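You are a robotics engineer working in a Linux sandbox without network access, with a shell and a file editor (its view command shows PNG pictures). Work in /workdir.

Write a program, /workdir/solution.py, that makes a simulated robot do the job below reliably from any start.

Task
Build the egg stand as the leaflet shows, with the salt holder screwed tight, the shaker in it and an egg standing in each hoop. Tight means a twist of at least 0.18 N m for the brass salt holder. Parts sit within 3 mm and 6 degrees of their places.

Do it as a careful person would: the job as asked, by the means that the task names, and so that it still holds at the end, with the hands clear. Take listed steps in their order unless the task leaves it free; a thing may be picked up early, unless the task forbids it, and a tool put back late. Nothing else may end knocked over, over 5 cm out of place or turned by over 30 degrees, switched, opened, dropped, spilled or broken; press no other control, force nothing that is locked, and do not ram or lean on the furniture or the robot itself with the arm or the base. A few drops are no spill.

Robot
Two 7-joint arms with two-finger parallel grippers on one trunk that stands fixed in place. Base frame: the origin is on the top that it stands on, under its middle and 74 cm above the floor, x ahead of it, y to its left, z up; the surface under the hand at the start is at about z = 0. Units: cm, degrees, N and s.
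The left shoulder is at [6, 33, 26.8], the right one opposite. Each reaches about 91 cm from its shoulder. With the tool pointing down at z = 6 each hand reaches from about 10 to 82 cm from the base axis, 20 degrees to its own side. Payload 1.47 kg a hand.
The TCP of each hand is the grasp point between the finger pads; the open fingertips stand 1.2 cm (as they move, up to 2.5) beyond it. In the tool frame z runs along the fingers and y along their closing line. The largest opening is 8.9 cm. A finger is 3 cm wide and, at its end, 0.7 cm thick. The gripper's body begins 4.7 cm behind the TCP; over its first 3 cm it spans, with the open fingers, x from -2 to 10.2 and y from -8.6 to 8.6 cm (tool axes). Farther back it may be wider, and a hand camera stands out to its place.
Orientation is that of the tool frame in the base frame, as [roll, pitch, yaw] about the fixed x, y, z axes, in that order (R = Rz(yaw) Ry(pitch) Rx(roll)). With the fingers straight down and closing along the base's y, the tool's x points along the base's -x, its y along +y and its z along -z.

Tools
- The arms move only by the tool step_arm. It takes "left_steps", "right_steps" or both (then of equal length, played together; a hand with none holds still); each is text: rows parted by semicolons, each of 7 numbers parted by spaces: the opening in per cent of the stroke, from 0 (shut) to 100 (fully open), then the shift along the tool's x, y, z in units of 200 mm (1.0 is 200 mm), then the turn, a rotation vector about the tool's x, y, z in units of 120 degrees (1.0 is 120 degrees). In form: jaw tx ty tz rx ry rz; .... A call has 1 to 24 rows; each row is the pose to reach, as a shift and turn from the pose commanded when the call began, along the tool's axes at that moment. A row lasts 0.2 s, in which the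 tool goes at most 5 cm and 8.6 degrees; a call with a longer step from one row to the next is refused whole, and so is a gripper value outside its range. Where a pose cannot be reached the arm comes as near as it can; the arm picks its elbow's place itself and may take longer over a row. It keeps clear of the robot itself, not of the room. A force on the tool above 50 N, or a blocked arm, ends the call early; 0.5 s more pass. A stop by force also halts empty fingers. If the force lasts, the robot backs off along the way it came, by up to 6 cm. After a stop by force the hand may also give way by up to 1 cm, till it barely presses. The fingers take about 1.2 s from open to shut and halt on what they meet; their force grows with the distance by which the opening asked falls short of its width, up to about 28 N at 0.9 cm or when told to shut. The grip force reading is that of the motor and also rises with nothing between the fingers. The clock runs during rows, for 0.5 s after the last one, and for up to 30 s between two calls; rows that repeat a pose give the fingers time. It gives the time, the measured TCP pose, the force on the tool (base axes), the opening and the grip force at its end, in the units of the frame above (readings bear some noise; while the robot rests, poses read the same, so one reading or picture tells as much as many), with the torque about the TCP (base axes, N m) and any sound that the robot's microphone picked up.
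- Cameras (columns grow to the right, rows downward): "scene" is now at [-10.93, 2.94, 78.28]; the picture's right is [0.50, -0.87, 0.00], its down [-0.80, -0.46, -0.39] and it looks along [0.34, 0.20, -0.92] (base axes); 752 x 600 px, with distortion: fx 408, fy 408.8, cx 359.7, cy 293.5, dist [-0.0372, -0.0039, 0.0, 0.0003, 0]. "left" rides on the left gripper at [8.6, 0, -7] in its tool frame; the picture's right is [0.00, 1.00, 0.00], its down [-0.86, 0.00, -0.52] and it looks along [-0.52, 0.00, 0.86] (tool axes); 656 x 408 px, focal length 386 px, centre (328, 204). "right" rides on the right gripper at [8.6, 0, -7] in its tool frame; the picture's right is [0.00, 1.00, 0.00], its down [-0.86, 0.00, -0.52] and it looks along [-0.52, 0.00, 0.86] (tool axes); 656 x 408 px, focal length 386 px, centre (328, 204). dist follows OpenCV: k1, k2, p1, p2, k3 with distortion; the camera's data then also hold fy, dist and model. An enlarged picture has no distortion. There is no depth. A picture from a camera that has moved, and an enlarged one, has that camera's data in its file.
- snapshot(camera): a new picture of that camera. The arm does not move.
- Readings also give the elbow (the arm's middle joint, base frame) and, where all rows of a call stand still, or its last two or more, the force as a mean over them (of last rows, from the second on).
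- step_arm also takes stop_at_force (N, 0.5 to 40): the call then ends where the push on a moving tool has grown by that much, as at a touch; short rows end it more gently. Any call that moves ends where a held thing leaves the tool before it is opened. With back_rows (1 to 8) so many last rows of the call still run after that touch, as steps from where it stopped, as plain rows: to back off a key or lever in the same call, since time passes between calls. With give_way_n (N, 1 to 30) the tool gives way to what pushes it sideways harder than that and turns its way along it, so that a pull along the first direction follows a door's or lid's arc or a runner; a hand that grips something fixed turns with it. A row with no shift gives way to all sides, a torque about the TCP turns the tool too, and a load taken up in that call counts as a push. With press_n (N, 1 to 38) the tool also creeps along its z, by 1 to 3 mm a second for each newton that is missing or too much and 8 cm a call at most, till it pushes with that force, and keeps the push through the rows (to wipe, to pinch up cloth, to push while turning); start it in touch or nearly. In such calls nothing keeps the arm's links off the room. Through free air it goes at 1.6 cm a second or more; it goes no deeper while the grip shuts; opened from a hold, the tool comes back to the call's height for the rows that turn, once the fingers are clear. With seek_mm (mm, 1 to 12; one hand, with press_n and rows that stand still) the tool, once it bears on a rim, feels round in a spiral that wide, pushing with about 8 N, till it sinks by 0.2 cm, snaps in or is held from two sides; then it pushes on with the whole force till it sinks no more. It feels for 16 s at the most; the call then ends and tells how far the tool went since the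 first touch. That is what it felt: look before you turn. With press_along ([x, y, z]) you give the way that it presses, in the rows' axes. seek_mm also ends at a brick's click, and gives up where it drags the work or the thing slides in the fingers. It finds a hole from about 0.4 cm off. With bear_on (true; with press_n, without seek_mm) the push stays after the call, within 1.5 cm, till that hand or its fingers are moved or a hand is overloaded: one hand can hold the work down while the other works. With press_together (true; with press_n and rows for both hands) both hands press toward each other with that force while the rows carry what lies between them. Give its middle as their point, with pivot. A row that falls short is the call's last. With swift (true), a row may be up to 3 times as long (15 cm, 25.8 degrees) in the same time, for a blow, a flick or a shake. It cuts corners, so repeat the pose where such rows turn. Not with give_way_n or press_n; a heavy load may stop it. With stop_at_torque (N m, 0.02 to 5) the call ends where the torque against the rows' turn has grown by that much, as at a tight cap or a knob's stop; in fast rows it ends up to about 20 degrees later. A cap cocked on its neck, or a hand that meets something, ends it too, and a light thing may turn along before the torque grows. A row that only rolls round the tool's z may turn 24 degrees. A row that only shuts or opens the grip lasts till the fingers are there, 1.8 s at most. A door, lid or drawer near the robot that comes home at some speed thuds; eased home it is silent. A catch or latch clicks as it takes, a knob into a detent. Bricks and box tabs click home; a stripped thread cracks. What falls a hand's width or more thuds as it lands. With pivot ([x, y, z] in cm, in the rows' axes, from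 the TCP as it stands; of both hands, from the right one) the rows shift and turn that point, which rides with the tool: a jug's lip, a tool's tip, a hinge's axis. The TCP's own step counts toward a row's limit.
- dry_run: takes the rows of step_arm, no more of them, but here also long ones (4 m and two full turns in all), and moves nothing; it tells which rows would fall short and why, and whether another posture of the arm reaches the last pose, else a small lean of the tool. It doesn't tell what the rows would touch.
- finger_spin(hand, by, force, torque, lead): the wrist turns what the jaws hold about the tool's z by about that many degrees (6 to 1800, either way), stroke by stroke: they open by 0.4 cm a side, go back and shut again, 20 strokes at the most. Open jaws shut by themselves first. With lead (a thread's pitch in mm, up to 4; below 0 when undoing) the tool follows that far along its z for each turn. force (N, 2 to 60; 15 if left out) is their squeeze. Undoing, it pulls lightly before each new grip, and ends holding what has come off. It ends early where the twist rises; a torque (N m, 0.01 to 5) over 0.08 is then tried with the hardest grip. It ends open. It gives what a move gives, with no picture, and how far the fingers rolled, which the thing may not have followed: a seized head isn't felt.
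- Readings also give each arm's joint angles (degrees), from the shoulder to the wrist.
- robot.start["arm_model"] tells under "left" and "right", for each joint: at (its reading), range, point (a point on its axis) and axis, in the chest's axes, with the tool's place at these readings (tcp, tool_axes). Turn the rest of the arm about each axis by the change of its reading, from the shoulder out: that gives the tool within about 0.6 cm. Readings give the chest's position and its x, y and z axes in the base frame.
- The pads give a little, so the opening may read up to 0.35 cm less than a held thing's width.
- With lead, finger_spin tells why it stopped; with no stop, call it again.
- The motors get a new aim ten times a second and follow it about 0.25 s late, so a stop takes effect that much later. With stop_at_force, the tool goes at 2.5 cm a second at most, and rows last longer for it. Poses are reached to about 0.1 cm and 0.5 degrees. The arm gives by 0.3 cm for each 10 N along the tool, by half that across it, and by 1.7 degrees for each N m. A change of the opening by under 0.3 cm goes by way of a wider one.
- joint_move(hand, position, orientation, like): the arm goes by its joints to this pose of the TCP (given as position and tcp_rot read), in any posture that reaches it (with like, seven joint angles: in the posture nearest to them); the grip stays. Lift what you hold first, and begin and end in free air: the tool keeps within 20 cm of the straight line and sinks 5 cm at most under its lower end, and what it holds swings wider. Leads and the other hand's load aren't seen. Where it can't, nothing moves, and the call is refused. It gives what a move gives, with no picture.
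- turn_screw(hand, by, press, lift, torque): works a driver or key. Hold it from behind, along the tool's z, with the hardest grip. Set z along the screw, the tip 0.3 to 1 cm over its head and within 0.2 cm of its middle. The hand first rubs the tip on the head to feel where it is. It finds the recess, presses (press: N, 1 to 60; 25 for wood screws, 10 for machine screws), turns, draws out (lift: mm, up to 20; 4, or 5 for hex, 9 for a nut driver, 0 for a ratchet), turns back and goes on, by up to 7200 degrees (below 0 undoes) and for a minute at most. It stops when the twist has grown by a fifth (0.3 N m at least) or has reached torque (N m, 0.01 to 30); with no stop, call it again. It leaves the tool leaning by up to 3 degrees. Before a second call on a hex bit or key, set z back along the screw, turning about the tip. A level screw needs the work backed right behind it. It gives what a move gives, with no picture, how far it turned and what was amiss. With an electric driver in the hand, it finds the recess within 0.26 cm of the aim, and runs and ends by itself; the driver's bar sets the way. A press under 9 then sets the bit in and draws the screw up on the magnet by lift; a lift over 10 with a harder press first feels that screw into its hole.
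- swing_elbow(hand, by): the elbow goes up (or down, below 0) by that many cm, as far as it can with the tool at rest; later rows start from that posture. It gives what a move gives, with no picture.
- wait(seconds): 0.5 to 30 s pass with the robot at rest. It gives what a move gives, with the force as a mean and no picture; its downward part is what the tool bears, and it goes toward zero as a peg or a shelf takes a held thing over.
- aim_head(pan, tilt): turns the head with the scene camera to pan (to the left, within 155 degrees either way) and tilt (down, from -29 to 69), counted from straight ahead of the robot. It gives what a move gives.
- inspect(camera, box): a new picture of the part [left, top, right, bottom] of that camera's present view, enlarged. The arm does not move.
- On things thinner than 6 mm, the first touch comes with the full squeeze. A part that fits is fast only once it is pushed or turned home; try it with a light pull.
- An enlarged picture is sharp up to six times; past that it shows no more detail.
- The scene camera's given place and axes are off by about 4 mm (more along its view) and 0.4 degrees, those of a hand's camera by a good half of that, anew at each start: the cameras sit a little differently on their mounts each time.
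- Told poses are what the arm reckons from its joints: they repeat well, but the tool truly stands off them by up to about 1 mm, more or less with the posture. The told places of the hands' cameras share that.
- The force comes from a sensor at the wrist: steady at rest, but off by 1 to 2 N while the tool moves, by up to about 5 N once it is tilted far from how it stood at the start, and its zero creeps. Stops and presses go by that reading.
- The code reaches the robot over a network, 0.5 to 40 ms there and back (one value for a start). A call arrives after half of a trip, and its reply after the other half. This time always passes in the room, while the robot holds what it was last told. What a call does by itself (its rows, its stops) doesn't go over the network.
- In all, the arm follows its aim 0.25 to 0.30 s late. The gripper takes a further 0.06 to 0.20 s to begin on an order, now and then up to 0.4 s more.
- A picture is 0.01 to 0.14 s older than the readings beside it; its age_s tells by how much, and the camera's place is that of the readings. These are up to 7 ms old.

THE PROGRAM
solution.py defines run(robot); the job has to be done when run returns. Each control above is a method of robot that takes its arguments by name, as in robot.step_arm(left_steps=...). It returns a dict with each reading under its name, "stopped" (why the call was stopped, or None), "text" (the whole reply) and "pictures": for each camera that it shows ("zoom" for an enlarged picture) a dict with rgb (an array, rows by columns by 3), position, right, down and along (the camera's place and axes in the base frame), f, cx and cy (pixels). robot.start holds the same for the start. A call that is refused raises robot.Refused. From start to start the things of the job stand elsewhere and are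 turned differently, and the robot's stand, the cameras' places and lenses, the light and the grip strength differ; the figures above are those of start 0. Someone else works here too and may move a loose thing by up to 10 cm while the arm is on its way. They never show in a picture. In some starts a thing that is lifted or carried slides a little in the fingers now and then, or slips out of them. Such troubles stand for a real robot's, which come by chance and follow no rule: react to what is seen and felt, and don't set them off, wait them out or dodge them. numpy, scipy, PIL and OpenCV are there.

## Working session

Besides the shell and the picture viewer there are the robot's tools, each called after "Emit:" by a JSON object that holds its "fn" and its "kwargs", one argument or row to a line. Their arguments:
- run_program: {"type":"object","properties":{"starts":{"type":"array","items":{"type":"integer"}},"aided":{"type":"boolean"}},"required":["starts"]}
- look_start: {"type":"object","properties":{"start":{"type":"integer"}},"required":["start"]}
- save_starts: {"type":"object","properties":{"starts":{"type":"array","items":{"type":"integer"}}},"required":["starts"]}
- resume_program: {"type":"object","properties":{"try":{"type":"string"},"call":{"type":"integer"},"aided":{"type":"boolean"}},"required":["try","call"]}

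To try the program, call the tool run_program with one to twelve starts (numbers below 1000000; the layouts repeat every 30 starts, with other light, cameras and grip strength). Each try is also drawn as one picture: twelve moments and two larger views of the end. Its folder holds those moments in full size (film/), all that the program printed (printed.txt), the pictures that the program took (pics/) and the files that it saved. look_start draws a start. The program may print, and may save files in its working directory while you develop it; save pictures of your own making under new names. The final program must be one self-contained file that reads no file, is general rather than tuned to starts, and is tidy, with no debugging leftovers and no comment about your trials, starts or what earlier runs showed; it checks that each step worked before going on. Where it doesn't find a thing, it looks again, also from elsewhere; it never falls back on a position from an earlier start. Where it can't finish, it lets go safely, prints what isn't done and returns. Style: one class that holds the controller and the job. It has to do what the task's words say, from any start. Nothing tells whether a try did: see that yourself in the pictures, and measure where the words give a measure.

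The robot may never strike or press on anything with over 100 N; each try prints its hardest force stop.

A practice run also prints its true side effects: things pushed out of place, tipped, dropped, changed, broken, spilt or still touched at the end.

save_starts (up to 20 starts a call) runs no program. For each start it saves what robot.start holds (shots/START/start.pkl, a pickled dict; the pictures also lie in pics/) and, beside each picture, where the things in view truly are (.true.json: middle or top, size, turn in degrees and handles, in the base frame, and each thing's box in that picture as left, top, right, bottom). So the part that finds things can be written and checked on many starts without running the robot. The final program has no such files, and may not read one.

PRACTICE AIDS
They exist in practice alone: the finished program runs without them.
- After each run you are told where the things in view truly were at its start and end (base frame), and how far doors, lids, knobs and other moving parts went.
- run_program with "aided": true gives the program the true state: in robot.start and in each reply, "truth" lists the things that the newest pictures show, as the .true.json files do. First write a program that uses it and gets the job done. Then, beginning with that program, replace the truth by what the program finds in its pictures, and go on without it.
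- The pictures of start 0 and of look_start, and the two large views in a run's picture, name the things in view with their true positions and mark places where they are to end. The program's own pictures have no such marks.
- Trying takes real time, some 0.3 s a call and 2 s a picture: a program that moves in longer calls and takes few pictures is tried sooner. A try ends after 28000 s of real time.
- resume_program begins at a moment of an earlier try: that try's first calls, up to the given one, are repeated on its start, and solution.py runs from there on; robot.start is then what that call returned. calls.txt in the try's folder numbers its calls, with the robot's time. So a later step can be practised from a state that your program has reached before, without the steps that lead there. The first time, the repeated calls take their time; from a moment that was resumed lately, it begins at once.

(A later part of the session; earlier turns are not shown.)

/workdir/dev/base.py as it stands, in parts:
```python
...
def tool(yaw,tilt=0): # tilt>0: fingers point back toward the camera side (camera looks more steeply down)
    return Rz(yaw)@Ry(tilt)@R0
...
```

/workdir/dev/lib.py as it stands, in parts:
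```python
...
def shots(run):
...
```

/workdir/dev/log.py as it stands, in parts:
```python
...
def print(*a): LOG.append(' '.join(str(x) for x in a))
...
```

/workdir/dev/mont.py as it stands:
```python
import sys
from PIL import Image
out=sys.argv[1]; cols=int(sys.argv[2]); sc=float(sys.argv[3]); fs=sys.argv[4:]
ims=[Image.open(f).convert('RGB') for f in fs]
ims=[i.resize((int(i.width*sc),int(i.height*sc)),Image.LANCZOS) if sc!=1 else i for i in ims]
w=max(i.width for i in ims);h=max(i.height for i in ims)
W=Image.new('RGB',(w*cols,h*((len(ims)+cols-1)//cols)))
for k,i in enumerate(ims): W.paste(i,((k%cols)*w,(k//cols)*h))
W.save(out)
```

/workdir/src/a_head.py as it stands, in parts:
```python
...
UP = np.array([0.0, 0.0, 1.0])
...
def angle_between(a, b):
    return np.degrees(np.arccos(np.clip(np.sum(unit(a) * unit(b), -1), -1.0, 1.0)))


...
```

```bash
cd /workdir; ls runs; cat runs/012_start22/log.txt | cut -c1-230 | head -150
```

```text
003_start7
004_start11
005_start11
006_start11
007_start17
007_start4
008_start30
008_start31
008_start32
008_start33
008_start35
008_start36
008_start37
008_start38
008_start39
008_start40
008_start41
008_start42
009_start11
009_start22
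010_start41
010_start50
010_start53
011_start11
012_start11
012_start22
   1 t1 step_arm l  p[44.45, 12.84, 39.97] F[-0.7, -0.3, -0.2] M[0.05, -0.09, 0.0] w8.88 g0.1 
   2 t2 step_arm r  p[41.75, -20.0, 40.08] F[0.1, -0.3, 0.2] M[0.03, 0.01, 0.0] w8.88 g0.1 
calib right [-0.08 -0.25 -0.36  0.05 -0.22 -0.09] 0.958798348903656 foot [ 34.98 -14.26   6.44] tilt 0.0 err [-0.02 -0.06 -0.06] truetilt 0
calib left [-0.03 -0.06  0.22  0.27 -0.22 -0.03] 0.9378499388694763 foot [ 34.97 -14.32   6.44] tilt 0.0 err [-0.03 -0.12 -0.06] truetilt 0
survey [('brass stem', [28.0, -0.0], 1.0, 0), ('carrier', [39.0, -36.0], 1.0, 0), ('black stem', [48.0, -14.0], 1.0, 0), ('shaker', [24.0, -5.0], 1.0, 0), ('egg', [17.0, -11.0], 1.0, 0), ('egg', [24.0, 5.0], 1.0, 0), ('egg', [46.0
PICK brass stem [28.2 -0.1  0. ] left cost 2.3 tilt 30 yaw 15 q [  38.   12.    0.  122.   26.   67. -141.]
   42 t106 step_arm l  p[34.98, -14.2, 18.96] F[-0.01, -0.01, 0.02] M[-0.01, 0.01, 0.0] w3.96 g0.0 
sight brass stem [28.03 -0.16  1.7 ] tilt 0.0 err [-0.17 -0.06 -0.  ] truetilt 0 sup 0.92 score 0.92
   46 t108 step_arm l  p[32.36, 1.01, 11.6] F[-0.1, -0.5, 0.9] M[0.04, -0.09, -0.02] w3.96 g0.0 
   47 t112 step_arm l {'stop_at_force': 5.0} p[28.71, 0.01, 5.02] F[-0.1, -0.3, 0.9] M[0.02, -0.1, 0.0] w3.96 g0.1 
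   48 t113 step_arm l {'stop_at_force': 5.0} p[28.78, -0.01, 3.54] F[0.0, -0.2, 0.9] M[0.01, -0.09, 0.0] w3.96 g0.0 
   49 t115 step_arm l  p[28.77, -0.01, 3.55] F[-0.12, -0.19, 1.17] M[0.02, -0.09, 0.0] w2.12 g16.8 
   50 t116 step_arm l  p[28.71, 0.04, 5.0] F[-0.2, -0.4, -0.1] M[0.02, -0.09, 0.0] w2.12 g16.7 
   51 t117 step_arm l  p[32.34, 1.06, 11.56] F[-0.4, -0.4, -0.2] M[0.03, -0.12, -0.01] w2.12 g16.6 
 picked True
grip brass stem [ 37.48 -12.82  17.54] tilt 0.2 err [-0.12 -0.12  0.04] truetilt 1 moved [ 0.01 -0.03 -0.03] turned 0.4 0.8219178318977356
stand foot [ 34.91 -14.26   6.45] tilt 0.0 err [-0.09 -0.06 -0.05] truetilt 0 yaw -0.0 0.9282242655754089 []
   54 t121 step_arm l {'stop_at_force': 6.0} p[35.55, -13.78, 19.36] F[-0.4, -0.1, 0.2] M[0.02, -0.13, 0.04] w2.12 g16.5 
   55 t123 step_arm l {'stop_at_force': 5.0} p[35.58, -13.82, 16.77] F[-0.2, 0.0, 0.0] M[0.0, -0.1, 0.04] w2.12 g16.7 
   56 t126 step_arm l {'stop_at_force': 6.0} p[35.52, -13.82, 15.57] F[-0.4, -0.4, -0.1] M[0.05, -0.11, 0.02] w2.12 g16.5 
   57 t131 step_arm l {'stop_at_force': 8.0} p[35.54, -13.9, 6.08] F[-0.5, -0.2, -0.1] M[0.02, -0.13, 0.04] w2.12 g16.4 
   58 t133 step_arm l {'stop_at_force': 2.0} p[35.55, -13.89, 5.76] F[-0.3, -0.3, 1.0] M[0.03, -0.08, 0.03] w2.12 g16.1 stopped in row 9 (left hand): the force on the tool changed by as much as was asked; the comman
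   59 t135 step_arm l  p[35.55, -13.89, 5.75] F[-0.18, -0.18, 0.74] M[0.0, -0.07, 0.03] w3.08 g0.1 
   60 t137 step_arm l  p[35.45, -13.86, 19.61] F[-0.4, -0.1, 1.0] M[0.02, -0.12, 0.04] w3.08 g0.0 
   61 t138 step_arm l  p[38.01, -12.4, 21.46] F[-0.2, -0.4, 0.7] M[0.04, -0.08, 0.01] w3.08 g0.0 
stand foot [ 34.86 -14.24   6.42] tilt 0.0 err [-0.14 -0.04 -0.08] truetilt 0 yaw 0.0 0.9635416865348816 [('egg stand', [35.0, -14.2, 6.5], 0, -85.0), ('short bra', [35.0, -14.2, 3.9], 0, -83.0)]
PICK carrier [ 38.6 -35.5   0. ] left cost 1.7 tilt 8 yaw -240 q [65. 64.  0. 38. -1. 69.  5.]
   63 t139 step_arm l  p[37.96, -12.48, 21.46] F[-0.28, -0.2, 0.75] M[0.01, -0.09, 0.03] w4.2 g0.0 
sight carrier [ 38.6  -35.61   0.99] tilt 0.0 err [-0.   -0.11  0.09] truetilt 0 sup 0.88 score 0.88
   67 t143 step_arm l  p[38.04, -34.57, 11.6] F[-0.3, 0.1, 0.0] M[-0.02, -0.03, 0.01] w4.2 g0.1 
   68 t147 step_arm l {'stop_at_force': 5.0} p[38.51, -35.42, 5.05] F[0.2, 0.2, -0.2] M[-0.02, 0.04, 0.01] w4.2 g0.1 
   69 t148 step_arm l {'stop_at_force': 5.0} p[38.52, -35.4, 3.59] F[-0.2, 0.1, 0.0] M[-0.01, -0.01, 0.02] w4.2 g0.1 
   70 t150 step_arm l  p[38.53, -35.39, 3.59] F[0.0, 0.18, 0.03] M[-0.01, -0.04, 0.03] w2.52 g23.9 
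   71 t151 step_arm l  p[38.47, -35.45, 5.03] F[-0.3, 0.1, -2.0] M[-0.02, -0.03, 0.01] w2.41 g27.9 
   72 t152 step_arm l  p[38.03, -34.57, 11.46] F[-0.3, 0.4, -2.2] M[-0.06, -0.03, 0.0] w2.41 g27.9 
 picked True
grip carrier [ 34.09 -14.24  16.88] tilt 0.2 err [ 0.09 -0.04  0.08] truetilt 0 moved [-0.1   0.02 -0.01] turned 0.1 0.17546924948692322
stand foot [ 34.91 -14.25   6.43] tilt 0.0 err [-0.09 -0.05 -0.07] truetilt 0 yaw 0.0 0.7979569435119629 [('egg stand', [35.0, -14.2, 6.5], 0, -85.0), ('short bra', [35.0, -14.2, 3.9], 0, -83.0)]
   77 t157 step_arm l {'stop_at_force': 6.0} p[34.77, -14.15, 19.36] F[-0.3, 0.1, -1.8] M[0.0, -0.04, 0.0] w2.41 g27.5 
   78 t159 step_arm l {'stop_at_force': 5.0} p[34.83, -14.21, 16.79] F[-0.1, -0.1, -1.6] M[0.03, 0.0, 0.0] w2.41 g28.1 
   79 t162 step_arm l {'stop_at_force': 6.0} p[34.88, -14.24, 15.75] F[2.5, 0.8, 0.6] M[0.05, -0.13, 0.0] w2.41 g28.6 
   80 t163 step_arm l {'stop_at_force': 8.0} p[34.84, -14.22, 15.2] F[1.0, 0.6, -0.1] M[0.01, -0.07, 0.0] w2.41 g27.6 stopped in row 3 (left hand): the force on the tool changed by as much as was asked; the comman
   81 t164 step_arm l {'stop_at_force': 2.0} p[34.84, -14.22, 15.21] F[1.1, -0.2, -2.0] M[-0.03, -0.07, -0.01] w2.41 g27.9 stopped in row 2 (left hand): the force on the tool changed by as much as was asked; the comman
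   82 t166 step_arm l  p[34.72, -14.24, 15.2] F[0.07, 0.06, -0.65] M[-0.01, -0.02, 0.0] w3.28 g0.1 
   83 t167 step_arm l  p[34.81, -14.21, 25.68] F[-0.3, 0.1, -0.5] M[0.0, -0.04, 0.0] w3.28 g0.1 
   84 t168 step_arm l  p[33.98, -14.23, 21.39] F[-0.2, 0.0, -0.2] M[0.01, -0.01, 0.0] w3.28 g0.0 
stand foot [ 34.99 -14.35   6.48] tilt 0.0 err [-0.01 -0.15 -0.02] truetilt 0 yaw 27.5 0.4804927706718445 [('egg stand', [35.0, -14.2, 6.5], 0, -85.0), ('egg carri', [35.1, -14.2, 6.5], 0, 22.0)]
PICK black stem [ 48.1 -14.4   0. ] left cost 0.9 tilt 0 yaw 0 q [  48.   38.    0.   81.    0.   61. -132.]
   86 t170 step_arm l  p[34.03, -14.22, 21.34] F[-0.25, 0.08, -0.28] M[0.01, -0.04, 0.0] w3.96 g0.0 
sight black stem [ 47.92 -14.57   2.3 ] tilt 0.0 err [-0.18 -0.17 -0.  ] truetilt 0 sup 0.84 score 0.47
   90 t176 step_arm l  p[47.94, -14.52, 12.59] F[0.0, -0.2, 0.1] M[0.03, 0.0, -0.01] w3.96 g0.0 
   91 t179 step_arm l {'stop_at_force': 5.0} p[47.88, -14.61, 6.01] F[-0.3, 0.0, 0.2] M[0.0, -0.03, 0.0] w3.96 g0.1 
   92 t180 step_arm l {'stop_at_force': 5.0} p[47.92, -14.59, 4.52] F[0.0, -0.1, 0.1] M[0.01, 0.0, 0.0] w3.96 g0.0 
   93 t182 step_arm l  p[47.92, -14.59, 4.5] F[-0.11, 0.02, 0.11] M[-0.01, -0.02, 0.0] w2.2 g16.6 
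   94 t182 step_arm l  p[47.86, -14.51, 5.99] F[-0.4, -0.4, 0.0] M[0.06, -0.05, 0.0] w2.2 g16.6 
   95 t184 step_arm l  p[47.92, -14.52, 12.43] F[-0.2, 0.1, -0.5] M[0.0, -0.02, 0.0] w2.2 g16.2 
 picked True
grip black stem [ 34.41 -14.42  18.17] tilt 0.1 err [-0.09 -0.12 -0.03] truetilt 0 moved [-0.07 -0.09  0.01] turned 0.1 0.8647916913032532
stand foot [ 35.02 -14.26   6.45] tilt 0.0 err [ 0.02 -0.06 -0.05] truetilt 0 yaw 27.7 0.4542553424835205 [('egg stand', [35.0, -14.2, 6.5], 0, -85.0), ('egg carri', [35.1, -14.2, 6.5], 0, 22.0)]
   98 t187 step_arm l {'stop_at_force': 6.0} p[34.93, -14.21, 20.34] F[0.1, 0.0, -0.2] M[0.0, 0.02, 0.0] w2.2 g16.9 
   99 t189 step_arm l {'stop_at_force': 5.0} p[34.95, -14.18, 17.79] F[0.0, 0.1, -0.1] M[-0.01, 0.01, 0.0] w2.2 g16.2 
   100 t192 step_arm l {'stop_at_force': 6.0} p[34.94, -14.15, 16.58] F[0.1, 0.1, 0.0] M[-0.01, 0.02, 0.0] w2.2 g16.3 
   101 t194 step_arm l {'stop_at_force': 8.0} p[34.91, -14.18, 12.23] F[-0.2, 0.0, 0.0] M[0.01, -0.04, 0.0] w2.2 g16.3 
   102 t197 step_arm l {'stop_at_force': 2.0} p[34.92, -14.19, 11.91] F[-0.3, 0.0, 0.7] M[0.01, -0.02, 0.0] w2.2 g16.0 stopped in row 9 (left hand): the force on the tool changed by as much as was asked; the comman
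   103 t198 step_arm l  p[34.91, -14.19, 11.9] F[-0.15, 0.08, 0.23] M[-0.01, 0.0, 0.0] w3.12 g0.1 
   104 t199 step_arm l  p[34.93, -14.18, 20.58] F[-0.2, 0.1, -0.1] M[-0.02, -0.02, 0.0] w3.12 g0.1 
   105 t200 step_arm l  p[34.24, -14.32, 22.37] F[-0.2, 0.1, 0.1] M[-0.01, -0.03, 0.0] w3.12 g0.1 
stand foot [ 34.9  -14.25   6.44] tilt 0.0 err [-0.1  -0.05 -0.06] truetilt 0 yaw 27.6 0.485892653465271 [('egg stand', [35.0, -14.2, 6.5], 0, -85.0), ('long blac', [35.0, -14.2, 9.7], 0, 103.0)]
PICK holder [ 16.4 -17.3   0. ] left cost 0.6 tilt 0 yaw -255 q [ 78.  16.   0. 116.   0.  48.   3.]
   107 t202 step_arm l  p[34.26, -14.34, 22.41] F[-0.25, 0.06, 0.17] M[0.01, -0.02, 0.0] w5.72 g0.0 
108 REFUSED joint_move it found no way there; nothing moved [ 78.  16.   0. 116.   0.  48.   3.] [ 16. -17.  12.] from [55.3, 16.0, 4.3, 97.3, -1.3, 67.0, -122.5] [34.26, -14.34, 22.41]
 picked False
PICK holder [ 16.4 -17.3   0. ] left cost 0.7 tilt 0 yaw -45 q [  78.   16.    0.  116.    0.   48. -147.]
   109 t203 step_arm l  p[34.26, -14.34, 22.41] F[-0.23, 0.06, 0.2] M[-0.03, -0.04, 0.0] w5.72 g0.0 
sight holder [ 16.31 -17.43   1.78] tilt 0.0 err [-0.09 -0.13 -0.02] truetilt 0 sup 0.94 score 0.94
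   113 t206 step_arm l  p[16.45, -17.41, 11.84] F[-0.2, 0.1, 0.0] M[-0.01, -0.03, 0.0] w5.72 g0.0 
   114 t210 step_arm l {'stop_at_force': 5.0} p[16.35, -17.4, 5.39] F[-0.3, -0.1, 0.3] M[0.04, -0.04, 0.0] w5.72 g0.1 
   115 t211 step_arm l {'stop_at_force': 5.0} p[16.27, -17.44, 3.89] F[-0.2, 0.0, 0.1] M[0.0, -0.03, 0.0] w5.72 g0.1 
   116 t213 step_arm l  p[16.33, -17.44, 3.97] F[-0.04, 0.94, 1.94] M[0.0, -0.03, 0.0] w4.04 g21.5 
   117 t214 step_arm l  p[16.28, -17.41, 5.41] F[0.0, 0.1, -1.1] M[-0.01, 0.01, 0.0] w4.04 g22.1 
   118 t215 step_arm l  p[16.29, -17.45, 11.93] F[-0.6, -0.1, -0.8] M[0.03, -0.09, 0.0] w4.04 g22.0 
 picked True
grip holder [ 34.34 -14.2   17.7 ] tilt 0.0 err [-0.16 -0.1   0.  ] truetilt 0 moved [ 0.08 -0.14  0.02] turned 0.1 0.9330423474311829
stand foot [ 34.91 -14.26   6.44] tilt 0.0 err [-0.09 -0.06 -0.06] truetilt 0 yaw 28.0 0.44169455766677856 [('egg stand', [35.0, -14.2, 6.5], 0, -85.0), ('long blac', [35.0, -14.2, 9.7], 0, 103.0)]
   122 t218 step_arm l {'stop_at_force': 6.0} p[35.1, -14.15, 19.9] F[0.1, 0.1, -0.8] M[-0.01, 0.01, 0.0] w4.04 g22.0 
   123 t220 step_arm l {'stop_at_force': 5.0} p[35.06, -14.13, 17.33] F[0.1, 0.1, -0.9] M[-0.01, 0.02, 0.0] w4.04 g22.0 
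   124 t222 step_arm l {'stop_at_force': 3.0} p[35.03, -14.17, 16.52] F[-0.1, 0.3, 0.0] M[-0.01, 0.02, -0.03] w4.0 g21.7 stopped in row 9 (left hand): the force on the tool changed by as much as was asked; the comman
   125 t285 finger_spin l {'by': 1200, 'lead': 1.25, 'torque': 0.3, 'force': 15} p[35.03, -14.17, 16.29] F[-0.37, 0.28, 0.05] M[-0.03, -0.06, 0.0] w6.01 g0.0 
      > fingers rolled: 920.0 | strokes: 6
stand foot [ 34.94 -14.31   6.49] tilt 0.0 err [-0.06 -0.11 -0.01] truetilt 0 yaw 27.6 0.4292115867137909 [('egg stand', [35.0, -14.2, 6.5], 0, -85.0), ('long blac', [35.0, -14.2, 9.7], 0, 103.0)]
   127 t333 finger_spin l {'by': 1200, 'lead': 1.25, 'torque': 0.3, 'force': 15} p[34.99, -14.17, 16.19] F[-0.12, 0.01, 0.13] M[0.02, -0.04, 0.0] w6.01 g0.0 the twist at the wrist rose to the torque asked for
      > fingers rolled: 520.0 | strokes: 5 | stopped: the twist at the wrist rose to the torque asked for
stand foot [ 34.9  -14.28   6.46] tilt 0.0 err [-0.1  -0.08 -0.04] truetilt 0 yaw 26.8 0.4052625298500061 [('egg stand', [35.0, -14.2, 6.5], 0, -86.0), ('long blac', [35.0, -14.1, 9.7], 0, 102.0)]
   129 t346 finger_spin l {'by': 1200, 'lead': 1.25, 'torque': 0.3, 'force': 15} p[34.97, -14.14, 16.18] F[-0.07, -0.06, 0.09] M[0.03, 0.0, 0.0] w6.01 g0.0 the twist at the wrist rose to the torque asked for
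      > fingers rolled: 1.0 | strokes: 2 | stopped: the twist at the wrist rose to the torque asked for
stand foot [ 34.93 -14.25   6.48] tilt 0.0 err [-0.07 -0.15 -0.02] truetilt 0 yaw 26.0 0.4077521562576294 [('egg stand', [35.0, -14.1, 6.5], 0, -87.0), ('long blac', [35.0, -14.1, 9.7], 0, 102.0)]
   131 t358 finger_spin l {'by': 1200, 'lead': 1.25, 'torque': 0.3, 'force': 15} p[34.93, -14.13, 16.16] F[-0.15, 0.26, -0.06] M[-0.02, -0.03, 0.01] w6.01 g0.1 the twist at the wrist rose to the torque asked for
      > fingers rolled: 1.0 | strokes: 2 | stopped: the twist at the wrist rose to the torque asked for
stand foot [ 34.92 -14.23   6.5 ] tilt 0.0 err [-0.08 -0.13  0.  ] truetilt 0 yaw 25.9 0.4219283163547516 [('egg stand', [35.0, -14.1, 6.5], 0, -87.0), ('long blac', [35.0, -14.1, 9.7], 0, 102.0)]
   133 t360 step_arm l  p[34.93, -14.13, 16.16] F[-0.25, 0.2, -0.08] M[-0.03, -0.03, 0.01] w4.8 g0.0 
   134 t361 step_arm l  p[34.87, -14.12, 20.23] F[-0.2, 0.1, 0.0] M[-0.01, -0.02, 0.0] w4.8 g0.0 
   135 t362 step_arm l  p[34.47, -14.1, 21.87] F[0.0, 0.1, -0.1] M[-0.02, 0.01, 0.01] w4.8 g0.0 
stand foot [ 34.94 -14.18   6.53] tilt 0.0 err [-0.06 -0.08  0.03] truetilt 0 yaw 26.1 0.503993570804596 [('egg stand', [35.0, -14.1, 6.5], 0, -87.0), ('brass sal', [35.0, -14.1, 13.8], 0, -160.0)]
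PICK shaker [24.1 -5.2  0. ] left cost 1.2 tilt 0 yaw -30 q [  65.   -1.    0.  135.    0.   46. -145.]
   137 t363 step_arm l  p[34.47, -14.11, 21.85] F[-0.3, 0.18, -0.05] M[-0.02, -0.04, 0.01] w4.8 g0.0 
sight shaker [23.92 -5.24  3.13] tilt 0.0 err [-0.18 -0.04 -0.07] truetilt 0 sup 0.98 score 0.98
   142 t367 step_arm l  p[23.95, -5.25, 13.07] F[-0.2, 0.2, 0.1] M[-0.03, -0.02, 0.0] w4.8 g0.0 
   143 t370 step_arm l {'stop_at_force': 5.0} p[23.94, -5.22, 6.55] F[-0.2, 0.1, 0.3] M[-0.02, -0.02, 0.0] w4.8 g0.0 
   144 t371 step_arm l {'stop_at_force': 5.0} p[23.94, -5.23, 5.08] F[-0.3, 0.1, 0.2] M[-0.01, -0.04, 0.01] w4.8 g0.1 
   145 t373 step_arm l  p[23.94, -5.23, 5.08] F[-0.24, 0.04, 0.26] M[0.0, -0.04, 0.0] w3.16 g16.0 
   146 t374 step_arm l  p[23.87, -5.25, 6.5] F[-0.6, 0.3, -0.6] M[-0.03, -0.08, 0.0] w3.16 g15.7 
   147 t375 step_arm l  p[23.86, -5.22, 13.04] F[0.0, -0.1, -0.4] M[0.01, 0.01, 0.0] w3.16 g16.0 
 picked True
grip shaker [ 32.75 -13.57  21.18] tilt 0.6 err [-0.15 -0.07 -0.02] truetilt 0 moved [-0.05 -0.16 -0.01] turned 0.4 0.9593183398246765
stand foot [ 34.96 -14.19   6.45] tilt 0.0 err [-0.04 -0.09 -0.05] truetilt 0 yaw 26.8 0.4782223701477051 [('egg stand', [35.0, -14.1, 6.5], 0, -87.0), ('brass sal', [35.0, -14.1, 13.8], 0, -160.0)]
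   151 t379 step_arm l {'stop_at_force': 6.0} p[34.96, -14.03, 23.13] F[-0.4, -0.1, -0.7] M[0.01, -0.05, 0.01] w3.16 g16.3 
   152 t382 step_arm l {'stop_at_force': 8.0} p[34.95, -14.04, 19.03] F[-0.2, 0.2, -0.4] M[-0.03, -0.02, 0.01] w3.16 g16.7 
   153 t384 step_arm l {'stop_at_force': 2.0} p[34.95, -14.02, 18.8] F[0.1, -0.1, 0.5] M[0.02, 0.02, 0.01] w3.16 g16.2 stopped in row 8 (left hand): the force on the tool changed by as much as was asked; the comman
   154 t385 step_arm l  p[34.95, -14.02, 18.8] F[0.0, 0.03, 0.23] M[0.0, 0.01, 0.01] w3.87 g0.0 
   155 t386 step_arm l  p[34.94, -14.04, 23.32] F[-0.1, -0.1, -0.2] M[0.02, -0.01, 0.01] w3.87 g0.2 
   156 t387 step_arm l  p[32.71, -13.45, 25.1] F[-0.1, -0.2, -0.3] M[0.03, 0.0, 0.01] w3.87 g0.1 
stand foot [ 34.89 -14.18   6.46] tilt 0.0 err [-0.11 -0.08 -0.04] truetilt 0 yaw 26.4 0.528752326965332 [('egg stand', [35.0, -14.1, 6.5], 0, -87.0), ('blue salt', [35.1, -14.1, 16.8], 0, -84.0)]
PICK egg [ 16.6 -10.6   0. ] left cost 0.9 tilt 0 yaw -15 q [  76.    5.    0.  131.    0.   45. -119.]
   158 t390 step_arm l  p[32.75, -13.46, 25.09] F[-0.22, 0.0, -0.14] M[-0.01, -0.02, 0.0] w6.01 g0.1 
sight egg [ 16.47 -10.54   2.81] tilt 0.0 err [-0.13  0.06 -0.09] truetilt 0 sup 0.87 score 0.75
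   162 t392 step_arm l  p[16.5, -10.51, 12.0] F[-0.2, 0.1, 0.0] M[-0.02, -0.02, 0.01] w6.01 g0.1 
   163 t395 step_arm l {'stop_at_force': 5.0} p[16.51, -10.54, 5.51] F[-0.2, 0.1, 0.0] M[-0.02, -0.02, 0.01] w6.01 g0.0 
   164 t396 step_arm l {'stop_at_force': 5.0} p[16.5, -10.54, 3.94] F[-0.3, 0.0, 0.2] M[-0.01, -0.03, 0.0] w6.01 g0.1 
   165 t398 step_arm l  p[16.5, -10.55, 3.96] F[-0.23, 0.04, 0.17] M[0.01, -0.01, 0.01] w4.36 g8.2 
   166 t398 step_arm l  p[16.4, -10.53, 5.44] F[-0.2, 0.2, -0.8] M[-0.03, -0.02, 0.0] w4.36 g7.8 
   167 t400 step_arm l  p[16.46, -10.52, 11.99] F[0.0, -0.2, -0.7] M[0.02, 0.01, 0.01] w4.36 g9.0 
 picked True
grip egg [ 27.59 -10.19  14.92] tilt 0.4 err [-0.11 -0.09  0.02] truetilt 0 moved [-0.08 -0.15 -0.04] turned 0.5 0.8978148698806763
stand foot [ 35.18 -14.32   6.47] tilt 0.0 err [ 0.18 -0.22 -0.03] truetilt 0 yaw 25.6 0.520462155342102 [('egg stand', [35.0, -14.1, 6.5], 0, -87.0), ('blue salt', [35.1, -14.1, 16.8], 0, -84.0)]
   170 t403 step_arm l {'stop_at_force': 6.0} p[30.05, -10.68, 15.92] F[-0.3, -0.1, -0.7] M[0.01, -0.03, 0.0] w4.36 g8.2 
   171 t406 step_arm l {'stop_at_force': 8.0} p[30.11, -10.72, 11.68] F[-0.5, 0.2, -0.3] M[-0.03, -0.07, 0.01] w4.36 g8.1 stopped in row 11 (left hand): the force on the tool changed by as much as was asked; the comma
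   172 t407 step_arm l {'stop_at_force': 2.0} p[30.08, -10.72, 11.74] F[-0.5, 0.4, 0.6] M[-0.08, -0.12, 0.02] w4.36 g7.7 stopped in row 3 (left hand): the force on the tool changed by as much as was asked; the comman
   173 t408 step_arm l  p[30.11, -10.67, 11.72] F[-0.43, 0.21, 0.1] M[-0.04, -0.05, 0.01] w5.16 g0.0 
   174 t410 step_arm l  p[30.07, -10.62, 18.69] F[-0.3, 0.1, -0.1] M[-0.02, -0.03, 0.01] w5.16 g0.0 
   175 t411 step_arm l  p[27.6, -10.08, 18.07] F[-0.2, -0.2, -0.4] M[0.02, -0.01, 0.0] w5.16 g0.0 
stand foot [ 35.06 -14.29   6.49] tilt 0.0 err [ 0.06 -0.19 -0.01] truetilt 0 yaw 21.2 0.7449045181274414 [('egg stand', [35.0, -14.1, 6.5], 0, -87.0), ('boiled eg', [30.2, -10.3, 7.7], 4, -174.0)]
PICK egg [23.8  5.3  0. ] left cost 2.4 tilt 15 yaw 0 q [  48.   -7.    0.  143.   14.   55. -141.]
   177 t413 step_arm l  p[27.63, -10.07, 18.03] F[-0.2, -0.04, -0.07] M[0.0, 0.01, 0.0] w6.04 g0.1 
sight egg [23.74  5.26  2.85] tilt 0.0 err [-0.06 -0.04 -0.05] truetilt 0 sup 0.94 score 0.92
   181 t415 step_arm l  p[25.86, 5.27, 11.99] F[0.1, -0.3, 0.5] M[0.03, -0.01, -0.01] w6.04 g0.1 
   182 t418 step_arm l {'stop_at_force': 5.0} p[24.05, 5.24, 5.47] F[-0.1, -0.1, 0.4] M[-0.01, -0.04, 0.01] w6.04 g0.0 
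   183 t420 step_arm l {'stop_at_force': 5.0} p[24.1, 5.25, 3.97] F[-0.1, -0.1, 0.6] M[0.0, -0.04, 0.0] w6.04 g0.1 
   184 t421 step_arm l  p[24.09, 5.25, 3.97] F[-0.09, -0.03, 0.83] M[-0.01, -0.03, 0.0] w4.36 g7.8 
   185 t422 step_arm l  p[24.07, 5.27, 5.5] F[-0.2, -0.2, -0.2] M[0.01, -0.04, 0.0] w4.36 g8.3 
   186 t423 step_arm l  p[25.87, 5.28, 12.03] F[0.0, -0.2, 0.0] M[0.01, -0.03, 0.0] w4.36 g8.2 
```

View /workdir/start0/pics/000_scene.png

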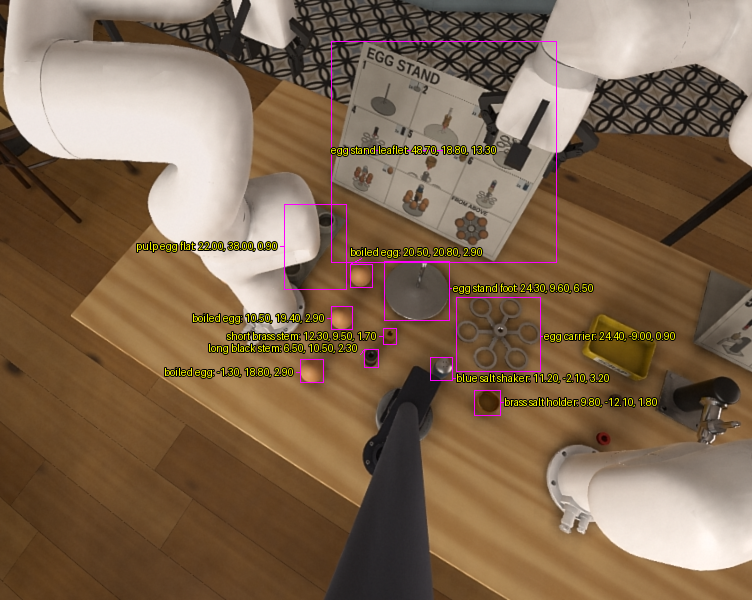

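```bash
cd /workdir && sed -n '150,260p' runs/012_start22/log.txt | grep -v "step_arm l  p" | cut -c1-200; ls runs/012_start22 runs/012_start22/film; cat runs/012_start11/log.txt | sed -n '20,40p' | cut -c1-260
```

```text
 picked True
grip egg [36.29 -7.98 14.87] tilt 0.1 err [-0.11 -0.08 -0.03] truetilt 1 moved [ 0.07 -0.01  0.03] turned 0.1 0.870547354221344
stand foot [ 34.9  -14.25   6.62] tilt 0.0 err [-0.1  -0.15  0.12] truetilt 0 yaw 20.8 0.696175754070282 [('egg stand', [35.0, -14.1, 6.5], 0, -87.0), ('boiled eg', [30.2, -10.3, 7.7], 4, -174.0)]
   189 t426 step_arm l {'stop_at_force': 6.0} p[36.23, -7.85, 15.99] F[-0.2, -0.1, -0.5] M[0.01, -0.03, 0.02] w4.36 g8.1 
   190 t429 step_arm l {'stop_at_force': 8.0} p[36.21, -7.89, 9.64] F[0.0, 0.0, -0.5] M[-0.01, -0.01, 0.02] w4.36 g8.8 
   191 t433 step_arm l {'stop_at_force': 2.0} p[36.23, -7.9, 8.9] F[-0.1, 0.6, -0.2] M[0.0, -0.05, 0.02] w4.36 g7.8 stopped in row 16 (left hand): the force on the tool changed by as much as was asked
stand foot [ 34.9  -14.18   6.5 ] tilt 0.0 err [-0.1  -0.08  0.  ] truetilt 0 yaw 20.8 0.7707617878913879 [('egg stand', [35.0, -14.1, 6.5], 0, -87.0), ('boiled eg', [36.1, -8.0, 7.7], 2, 23.0)]
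PICK egg [46.4 -4.2  0. ] left cost 1.0 tilt 0 yaw 45 q [ 43.  22.   0. 107.   0.  51. -92.]
sight egg [46.37 -4.28  2.84] tilt 0.0 err [-0.03 -0.08 -0.06] truetilt 0 sup 0.97 score 0.90
   201 t444 step_arm l {'stop_at_force': 5.0} p[46.39, -4.26, 5.44] F[-0.2, 0.1, 0.2] M[-0.01, -0.02, 0.0] w6.04 g0.0 
   202 t445 step_arm l {'stop_at_force': 5.0} p[46.39, -4.27, 4.03] F[-0.2, -0.1, 0.0] M[0.02, -0.02, 0.0] w6.04 g0.0 
 picked True
grip egg [ 32.91 -22.42  14.82] tilt 0.4 err [-0.09 -0.12  0.02] truetilt 0 moved [ 0.04  0.06 -0.01] turned 0.5 0.9317061901092529
stand foot [ 34.96 -14.25   6.55] tilt 0.0 err [-0.04 -0.15  0.05] truetilt 0 yaw 21.0 0.801923930644989 [('egg stand', [35.0, -14.1, 6.5], 0, -87.0), ('boiled eg', [36.1, -8.0, 7.7], 2, 23.0)]
   210 t456 step_arm l {'stop_at_force': 6.0} p[34.07, -20.32, 16.06] F[-0.2, -0.2, -0.8] M[0.04, -0.01, -0.01] w4.36 g7.8 
   211 t459 step_arm l {'stop_at_force': 8.0} p[34.12, -20.31, 11.65] F[-0.3, -0.7, 0.6] M[0.15, -0.04, 0.0] w4.36 g9.0 stopped in row 12 (left hand): the force on the tool changed by as much as was a
   212 t460 step_arm l {'stop_at_force': 2.0} p[34.09, -20.31, 11.62] F[-0.5, -0.6, 0.7] M[0.13, -0.06, 0.0] w4.36 g8.6 stopped in row 4 (left hand): the force on the tool changed by as much as was as
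stand foot [ 34.98 -14.27   6.63] tilt 0.0 err [-0.02 -0.17  0.13] truetilt 0 yaw 20.8 0.7409472465515137 [('egg stand', [35.0, -14.1, 6.5], 0, -87.0), ('boiled eg', [34.1, -20.3, 7.7], 2, -156.0)]
PICK egg [ 9.6 -3.3  0. ] left cost 2.4 tilt -15 yaw -225 q [ 78.   2.   0. 133.  10.  59.  27.]
sight egg [ 9.59 -3.47  2.84] tilt 0.0 err [-0.01 -0.17 -0.06] truetilt 0 sup 0.99 score 0.99
   222 t474 step_arm l {'stop_at_force': 5.0} p[9.84, -3.8, 5.47] F[0.0, -0.2, 0.8] M[0.01, -0.01, -0.03] w6.04 g0.1 
   223 t475 step_arm l {'stop_at_force': 5.0} p[9.88, -3.8, 4.0] F[-0.1, -0.1, 0.7] M[0.0, -0.02, -0.03] w6.04 g0.0 
 picked True
grip egg [ 45.63 -12.99  14.95] tilt 0.3 err [-0.07 -0.09 -0.05] truetilt 2 moved [-0.13  0.13  0.03] turned 0.2 0.8289930820465088
stand foot [ 35.04 -14.21   6.56] tilt 0.0 err [ 0.04 -0.11  0.06] truetilt 0 yaw 20.9 0.7801949977874756 [('egg stand', [35.0, -14.1, 6.5], 0, -87.0), ('boiled eg', [34.1, -20.3, 7.7], 2, -156.0)]
   231 t488 step_arm l {'stop_at_force': 6.0} p[41.42, -11.97, 16.06] F[0.0, -0.2, 0.0] M[0.02, -0.03, -0.02] w4.36 g8.9 
   232 t491 step_arm l {'stop_at_force': 8.0} p[41.43, -11.94, 9.68] F[-0.3, -0.2, 0.0] M[0.03, -0.07, -0.02] w4.36 g8.4 
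   233 t494 step_arm l {'stop_at_force': 2.0} p[41.43, -11.97, 8.93] F[-0.5, -0.5, 0.1] M[0.02, 0.0, -0.02] w4.36 g8.3 stopped in row 15 (left hand): the force on the tool changed by as much as was as
stand foot [ 35.07 -14.28   6.58] tilt 0.0 err [ 0.07 -0.18  0.08] truetilt 0 yaw 20.6 0.6896322965621948 [('egg stand', [35.0, -14.1, 6.5], 0, -87.0), ('boiled eg', [40.8, -11.9, 7.7], 2, -171.0)]
PICK egg [37.   21.    0.35] left cost 2.9 tilt -15 yaw -195 q [ 20.  -2.   0. 136.   1.  61.   4.]
sight egg [36.93 20.95  3.24] tilt 0.0 err [-0.07 -0.05  0.04] truetilt 0 sup 0.93 score 0.93
   244 t510 step_arm l {'stop_at_force': 5.0} p[37.27, 20.88, 5.87] F[0.0, -0.1, 0.8] M[0.0, -0.03, -0.02] w6.04 g0.0 
   245 t511 step_arm l {'stop_at_force': 5.0} p[37.24, 20.88, 4.35] F[-0.2, -0.2, 0.5] M[0.02, -0.05, -0.02] w6.04 g0.0 
 picked True
grip egg [ 24.42 -18.32  14.8 ] tilt 0.9 err [-0.08 -0.12  0.  ] truetilt 1 moved [ 0.23 -0.05 -0.03] turned 0.6 0.9452269077301025
stand foot [ 34.98 -14.26   6.47] tilt 0.0 err [-0.02 -0.16 -0.03] truetilt 0 yaw 20.8 0.7346897125244141 [('egg stand', [35.0, -14.1, 6.5], 0, -87.0), ('boiled eg', [40.8, -11.9, 7.7], 2, -171.0)]
   252 t522 step_arm l {'stop_at_force': 6.0} p[29.07, -16.42, 15.97] F[-0.4, 0.2, -1.1] M[0.01, -0.07, -0.02] w4.36 g8.5 
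   253 t525 step_arm l {'stop_at_force': 8.0} p[29.07, -16.41, 9.53] F[-0.5, 0.0, -1.2] M[0.03, -0.07, -0.01] w4.36 g8.6 
   254 t529 step_arm l {'stop_at_force': 2.0} p[29.04, -16.45, 8.82] F[-0.7, 0.0, -0.5] M[0.05, -0.07, -0.01] w4.36 g7.8 stopped in row 15 (left hand): the force on the tool changed by as much as was 
stand foot [ 34.94 -14.3    6.53] tilt 0.0 err [-0.06 -0.2   0.03] truetilt 0 yaw 20.9 0.7375736832618713 [('egg stand', [35.0, -14.1, 6.5], 0, -87.0), ('boiled eg', [29.3, -16.3, 7.7], 1, -153.0)]
PICK egg [38.5  1.3  0. ] left cost 1.3 tilt 0 yaw 30 q [  44.    6.    0.  129.    0.   45. -106.]
sight egg [38.27  1.19  2.83] tilt 0.0 err [-0.23 -0.11 -0.07] truetilt 0 sup 0.84 score 0.76
   265 t542 step_arm l {'stop_at_force': 5.0} p[38.27, 1.21, 5.5] F[0.1, -0.3, 0.1] M[0.04, 0.02, 0.0] w6.04 g0.1 
   266 t543 step_arm l {'stop_at_force': 5.0} p[38.25, 1.22, 3.93] F[-0.3, -0.4, 0.2] M[0.06, -0.04, 0.0] w6.04 g0.1 
 picked True
grip egg [ 41.44 -19.53  14.95] tilt 0.2 err [ 0.14 -0.03  0.05] truetilt 0 moved [-0.1   0.01 -0.02] turned 0.1 0.3810933232307434
stand foot [ 34.95 -14.17   6.42] tilt 0.0 err [-0.05 -0.07 -0.08] truetilt 0 yaw 21.2 0.6786704659461975 [('egg stand', [35.0, -14.1, 6.5], 0, -87.0), ('boiled eg', [29.3, -16.3, 7.7], 1, -153.0)]
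   274 t554 step_arm l {'stop_at_force': 6.0} p[39.86, -18.11, 16.01] F[-0.1, -0.2, -0.7] M[0.04, -0.01, -0.01] w4.36 g8.7 
   275 t557 step_arm l {'stop_at_force': 8.0} p[39.9, -18.16, 11.73] F[-0.2, -0.5, 0.0] M[0.09, 0.01, 0.0] w4.36 g8.5 stopped in row 12 (left hand): the force on the tool changed by as much as was ask
   276 t558 step_arm l {'stop_at_force': 2.0} p[39.88, -18.15, 11.71] F[-0.2, -0.5, 0.4] M[0.1, 0.02, 0.01] w4.36 g7.8 stopped in row 5 (left hand): the force on the tool changed by as much as was ask
stand foot [ 35.   -14.28   6.41] tilt 0.0 err [ 0.   -0.18 -0.09] truetilt 0 yaw 21.1 0.6939773559570312 [('egg stand', [35.0, -14.1, 6.5], 0, -87.0), ('boiled eg', [39.9, -18.0, 7.7], 4, 169.0)]
end t 569.3 cpu 53.008256984
runs/012_start22:
calls.txt
film
film.png
log.txt
pics
printed.txt
shots.pkl
solution.py

runs/012_start22/film:
00_0s.png
01_21s.png
02_55s.png
03_72s.png
04_112s.png
05_133s.png
06_168s.png
07_199s.png
08_333s.png
09_398s.png
10_494s.png
11_569s.png
   54 t121 step_arm l {'stop_at_force': 6.0} p[38.97, 5.44, 15.68] F[0.4, 1.3, -0.6] M[-0.16, 0.02, 0.09] w2.12 g16.3 
   55 t126 step_arm l {'stop_at_force': 8.0} p[39.02, 5.45, 6.11] F[0.6, 1.1, -0.8] M[-0.16, 0.03, 0.08] w2.12 g16.4 
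   56 t128 step_arm l {'stop_at_force': 2.0} p[39.0, 5.45, 5.95] F[0.5, 1.4, 0.5] M[-0.17, 0.04, 0.09] w2.12 g17.0 stopped in row 5 (left hand): the force on the tool changed by as much as was asked; the comman
   57 t129 step_arm l  p[39.0, 5.45, 5.95] F[0.48, 1.34, 0.25] M[-0.18, 0.04, 0.1] w3.08 g0.1 
   58 t131 step_arm l  p[39.0, 5.39, 19.78] F[0.3, 1.5, -0.1] M[-0.18, 0.05, 0.1] w3.08 g0.0 
   59 t132 step_arm l  p[41.74, 6.2, 21.51] F[0.3, 1.3, -0.2] M[-0.18, 0.05, 0.1] w3.08 g0.0 
stand foot [38.31  5.34  6.45] tilt 0.0 err [-0.09  0.14 -0.05] truetilt 0 yaw -0.0 0.9279999732971191 [('egg stand', [38.4, 5.2, 6.5], 0, -172.0), ('short bra', [38.4, 5.2, 3.9], 0, 173.0)]
PICK carrier [ 38.7 -16.4   0. ] left cost 1.7 tilt 8 yaw 29 q [  53.   31.    0.   94.    9.   57. -104.]
   61 t134 step_arm l  p[41.77, 6.18, 21.53] F[0.48, 1.39, 0.25] M[-0.17, 0.06, 0.09] w4.2 g0.1 
sight carrier [ 38.54 -16.29   0.94] tilt 0.0 err [-0.16  0.11  0.04] truetilt 0 sup 0.88 score 0.88
   65 t136 step_arm l  p[39.5, -15.76, 11.45] F[0.3, 0.4, 0.4] M[-0.06, 0.03, 0.01] w4.2 g0.0 
   66 t140 step_arm l {'stop_at_force': 5.0} p[38.7, -16.22, 4.92] F[0.2, 0.4, 0.4] M[-0.05, 0.03, 0.01] w4.2 g0.0 
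   67 t141 step_arm l {'stop_at_force': 5.0} p[38.73, -16.18, 3.45] F[0.2, 0.6, 0.3] M[-0.08, 0.03, 0.01] w4.2 g0.1 
   68 t143 step_arm l  p[38.72, -16.18, 3.47] F[0.31, 0.25, 0.56] M[0.06, 0.03, 0.07] w2.52 g24.2 
   69 t144 step_arm l  p[38.63, -16.07, 4.9] F[0.3, 0.7, -1.5] M[-0.1, 0.03, 0.01] w2.52 g24.6 
   70 t146 step_arm l  p[39.5, -15.74, 11.47] F[-0.1, 0.7, 0.2] M[-0.09, -0.02, 0.02] w1.6 g0.2 stopped in row 4 (left hand): the held thing left the tool; the commanded pose is now the measu
 picked True
grip carrier [38.82  5.43 16.76] tilt 1.3 err [ 0.02 21.63 15.86] truetilt 0 moved [ 0.13 -0.03 -0.03] turned 1.3 0.056863490492105484
stand foot [38.34  5.33  6.47] tilt 0.0 err [-0.06  0.13 -0.03] truetilt 0 yaw -0.0 0.9644670486450195 [('egg stand', [38.4, 5.2, 6.5], 0, -172.0), ('short bra', [38.4, 5.2, 3.9], 0, 173.0)]
   74 t151 step_arm l {'stop_at_force': 6.0} p[38.65, 5.46, 19.28] F[0.4, 0.3, 0.3] M[-0.04, 0.06, 0.01] w1.6 g0.0 
   75 t152 step_arm l {'stop_at_force': 5.0} p[38.61, 5.43, 16.66] F[0.2, 0.4, 0.0] M[-0.07, 0.03, 0.01] w1.6 g0.0 
```

```bash
cd /workdir && cat > /tmp/a.py <<'E'
exec(open('dev/lib.py').read())
S=shots('012_start22')
for i,v in enumerate(S):
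    d=v.d
    if d.by=='put' and d.held and d.held.kind=='egg':
        nxt=S[i+1].d
        spot=d.stand.origin+nxt.stand.axes@nxt.fitted[-1].origin
        print(i,d.n,'stand in tool frame',d.tool.T@(d.stand.origin-spot)*[1,1,0],'tilt',angle_between(-d.tool[:,2],UP), d.tool[2])
E
python3 /tmp/a.py; rm -f view/a.png; python3 dev/mont.py view/a.png 2 1.0 runs/012_start22/film/10_494s.png runs/012_start22/film/11_569s.png
```

```text
33 169 stand in tool frame [-5.958 -1.694  0.   ] tilt 0.1414213203376504 [-0.002  0.002 -1.   ]
36 188 stand in tool frame [ 2.965 -4.349  0.   ] tilt 14.901311828136084 [ 0.257 -0.003 -0.966]
39 209 stand in tool frame [-5.961  1.584  0.   ] tilt 0.4242630994205406 [-0.005  0.005 -1.   ]
42 230 stand in tool frame [-3.877  3.086  0.   ] tilt 15.101293640116534 [-0.261  0.003 -0.965]
45 251 stand in tool frame [-4.739  0.02   0.   ] tilt 14.601340022919969 [-0.252 -0.003 -0.968]
48 273 stand in tool frame [-6.208  0.03   0.   ] tilt 0.3162276215233868 [ 0.002  0.005 -1.   ]
```

View /workdir/view/a.png

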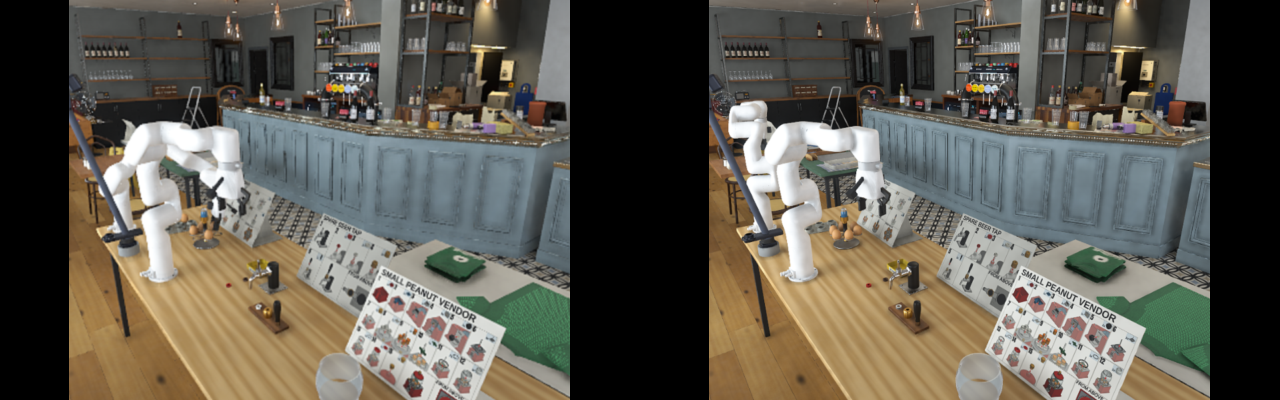

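```bash
cd /workdir && ls runs/00[3-6]*/pics | grep -v json | head -70; cat dev/mont.py
```

```text
runs/003_start7/pics:
000_left.png
000_right.png
000_scene.png
001_zoom.png
002_zoom.png
003_zoom.png
004_zoom.png
005_zoom.png
006_zoom.png

runs/004_start11/pics:
000_left.png
000_right.png
000_scene.png
003_right.png
006_left.png

runs/005_start11/pics:
000_left.png
000_right.png
000_scene.png
005_zoom.png
007_zoom.png
011_zoom.png
014_zoom.png
016_zoom.png
019_zoom.png
024_zoom.png
027_zoom.png
032_zoom.png
035_zoom.png
037_zoom.png
040_zoom.png
044_zoom.png
047_zoom.png
049_zoom.png
052_zoom.png

runs/006_start11/pics:
000_left.png
000_right.png
000_scene.png
010_zoom.png
012_zoom.png
015_zoom.png
017_zoom.png
021_zoom.png
023_zoom.png
026_zoom.png
028_zoom.png
029_scene.png
033_right.png
035_right.png
037_right.png
040_right.png
042_right.png
044_right.png
import sys
from PIL import Image
out=sys.argv[1]; cols=int(sys.argv[2]); sc=float(sys.argv[3]); fs=sys.argv[4:]
ims=[Image.open(f).convert('RGB') for f in fs]
ims=[i.resize((int(i.width*sc),int(i.height*sc)),Image.LANCZOS) if sc!=1 else i for i in ims]
w=max(i.width for i in ims);h=max(i.height for i in ims)
W=Image.new('RGB',(w*cols,h*((len(ims)+cols-1)//cols)))
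for k,i in enumerate(ims): W.paste(i,((k%cols)*w,(k//cols)*h))
W.save(out)
```

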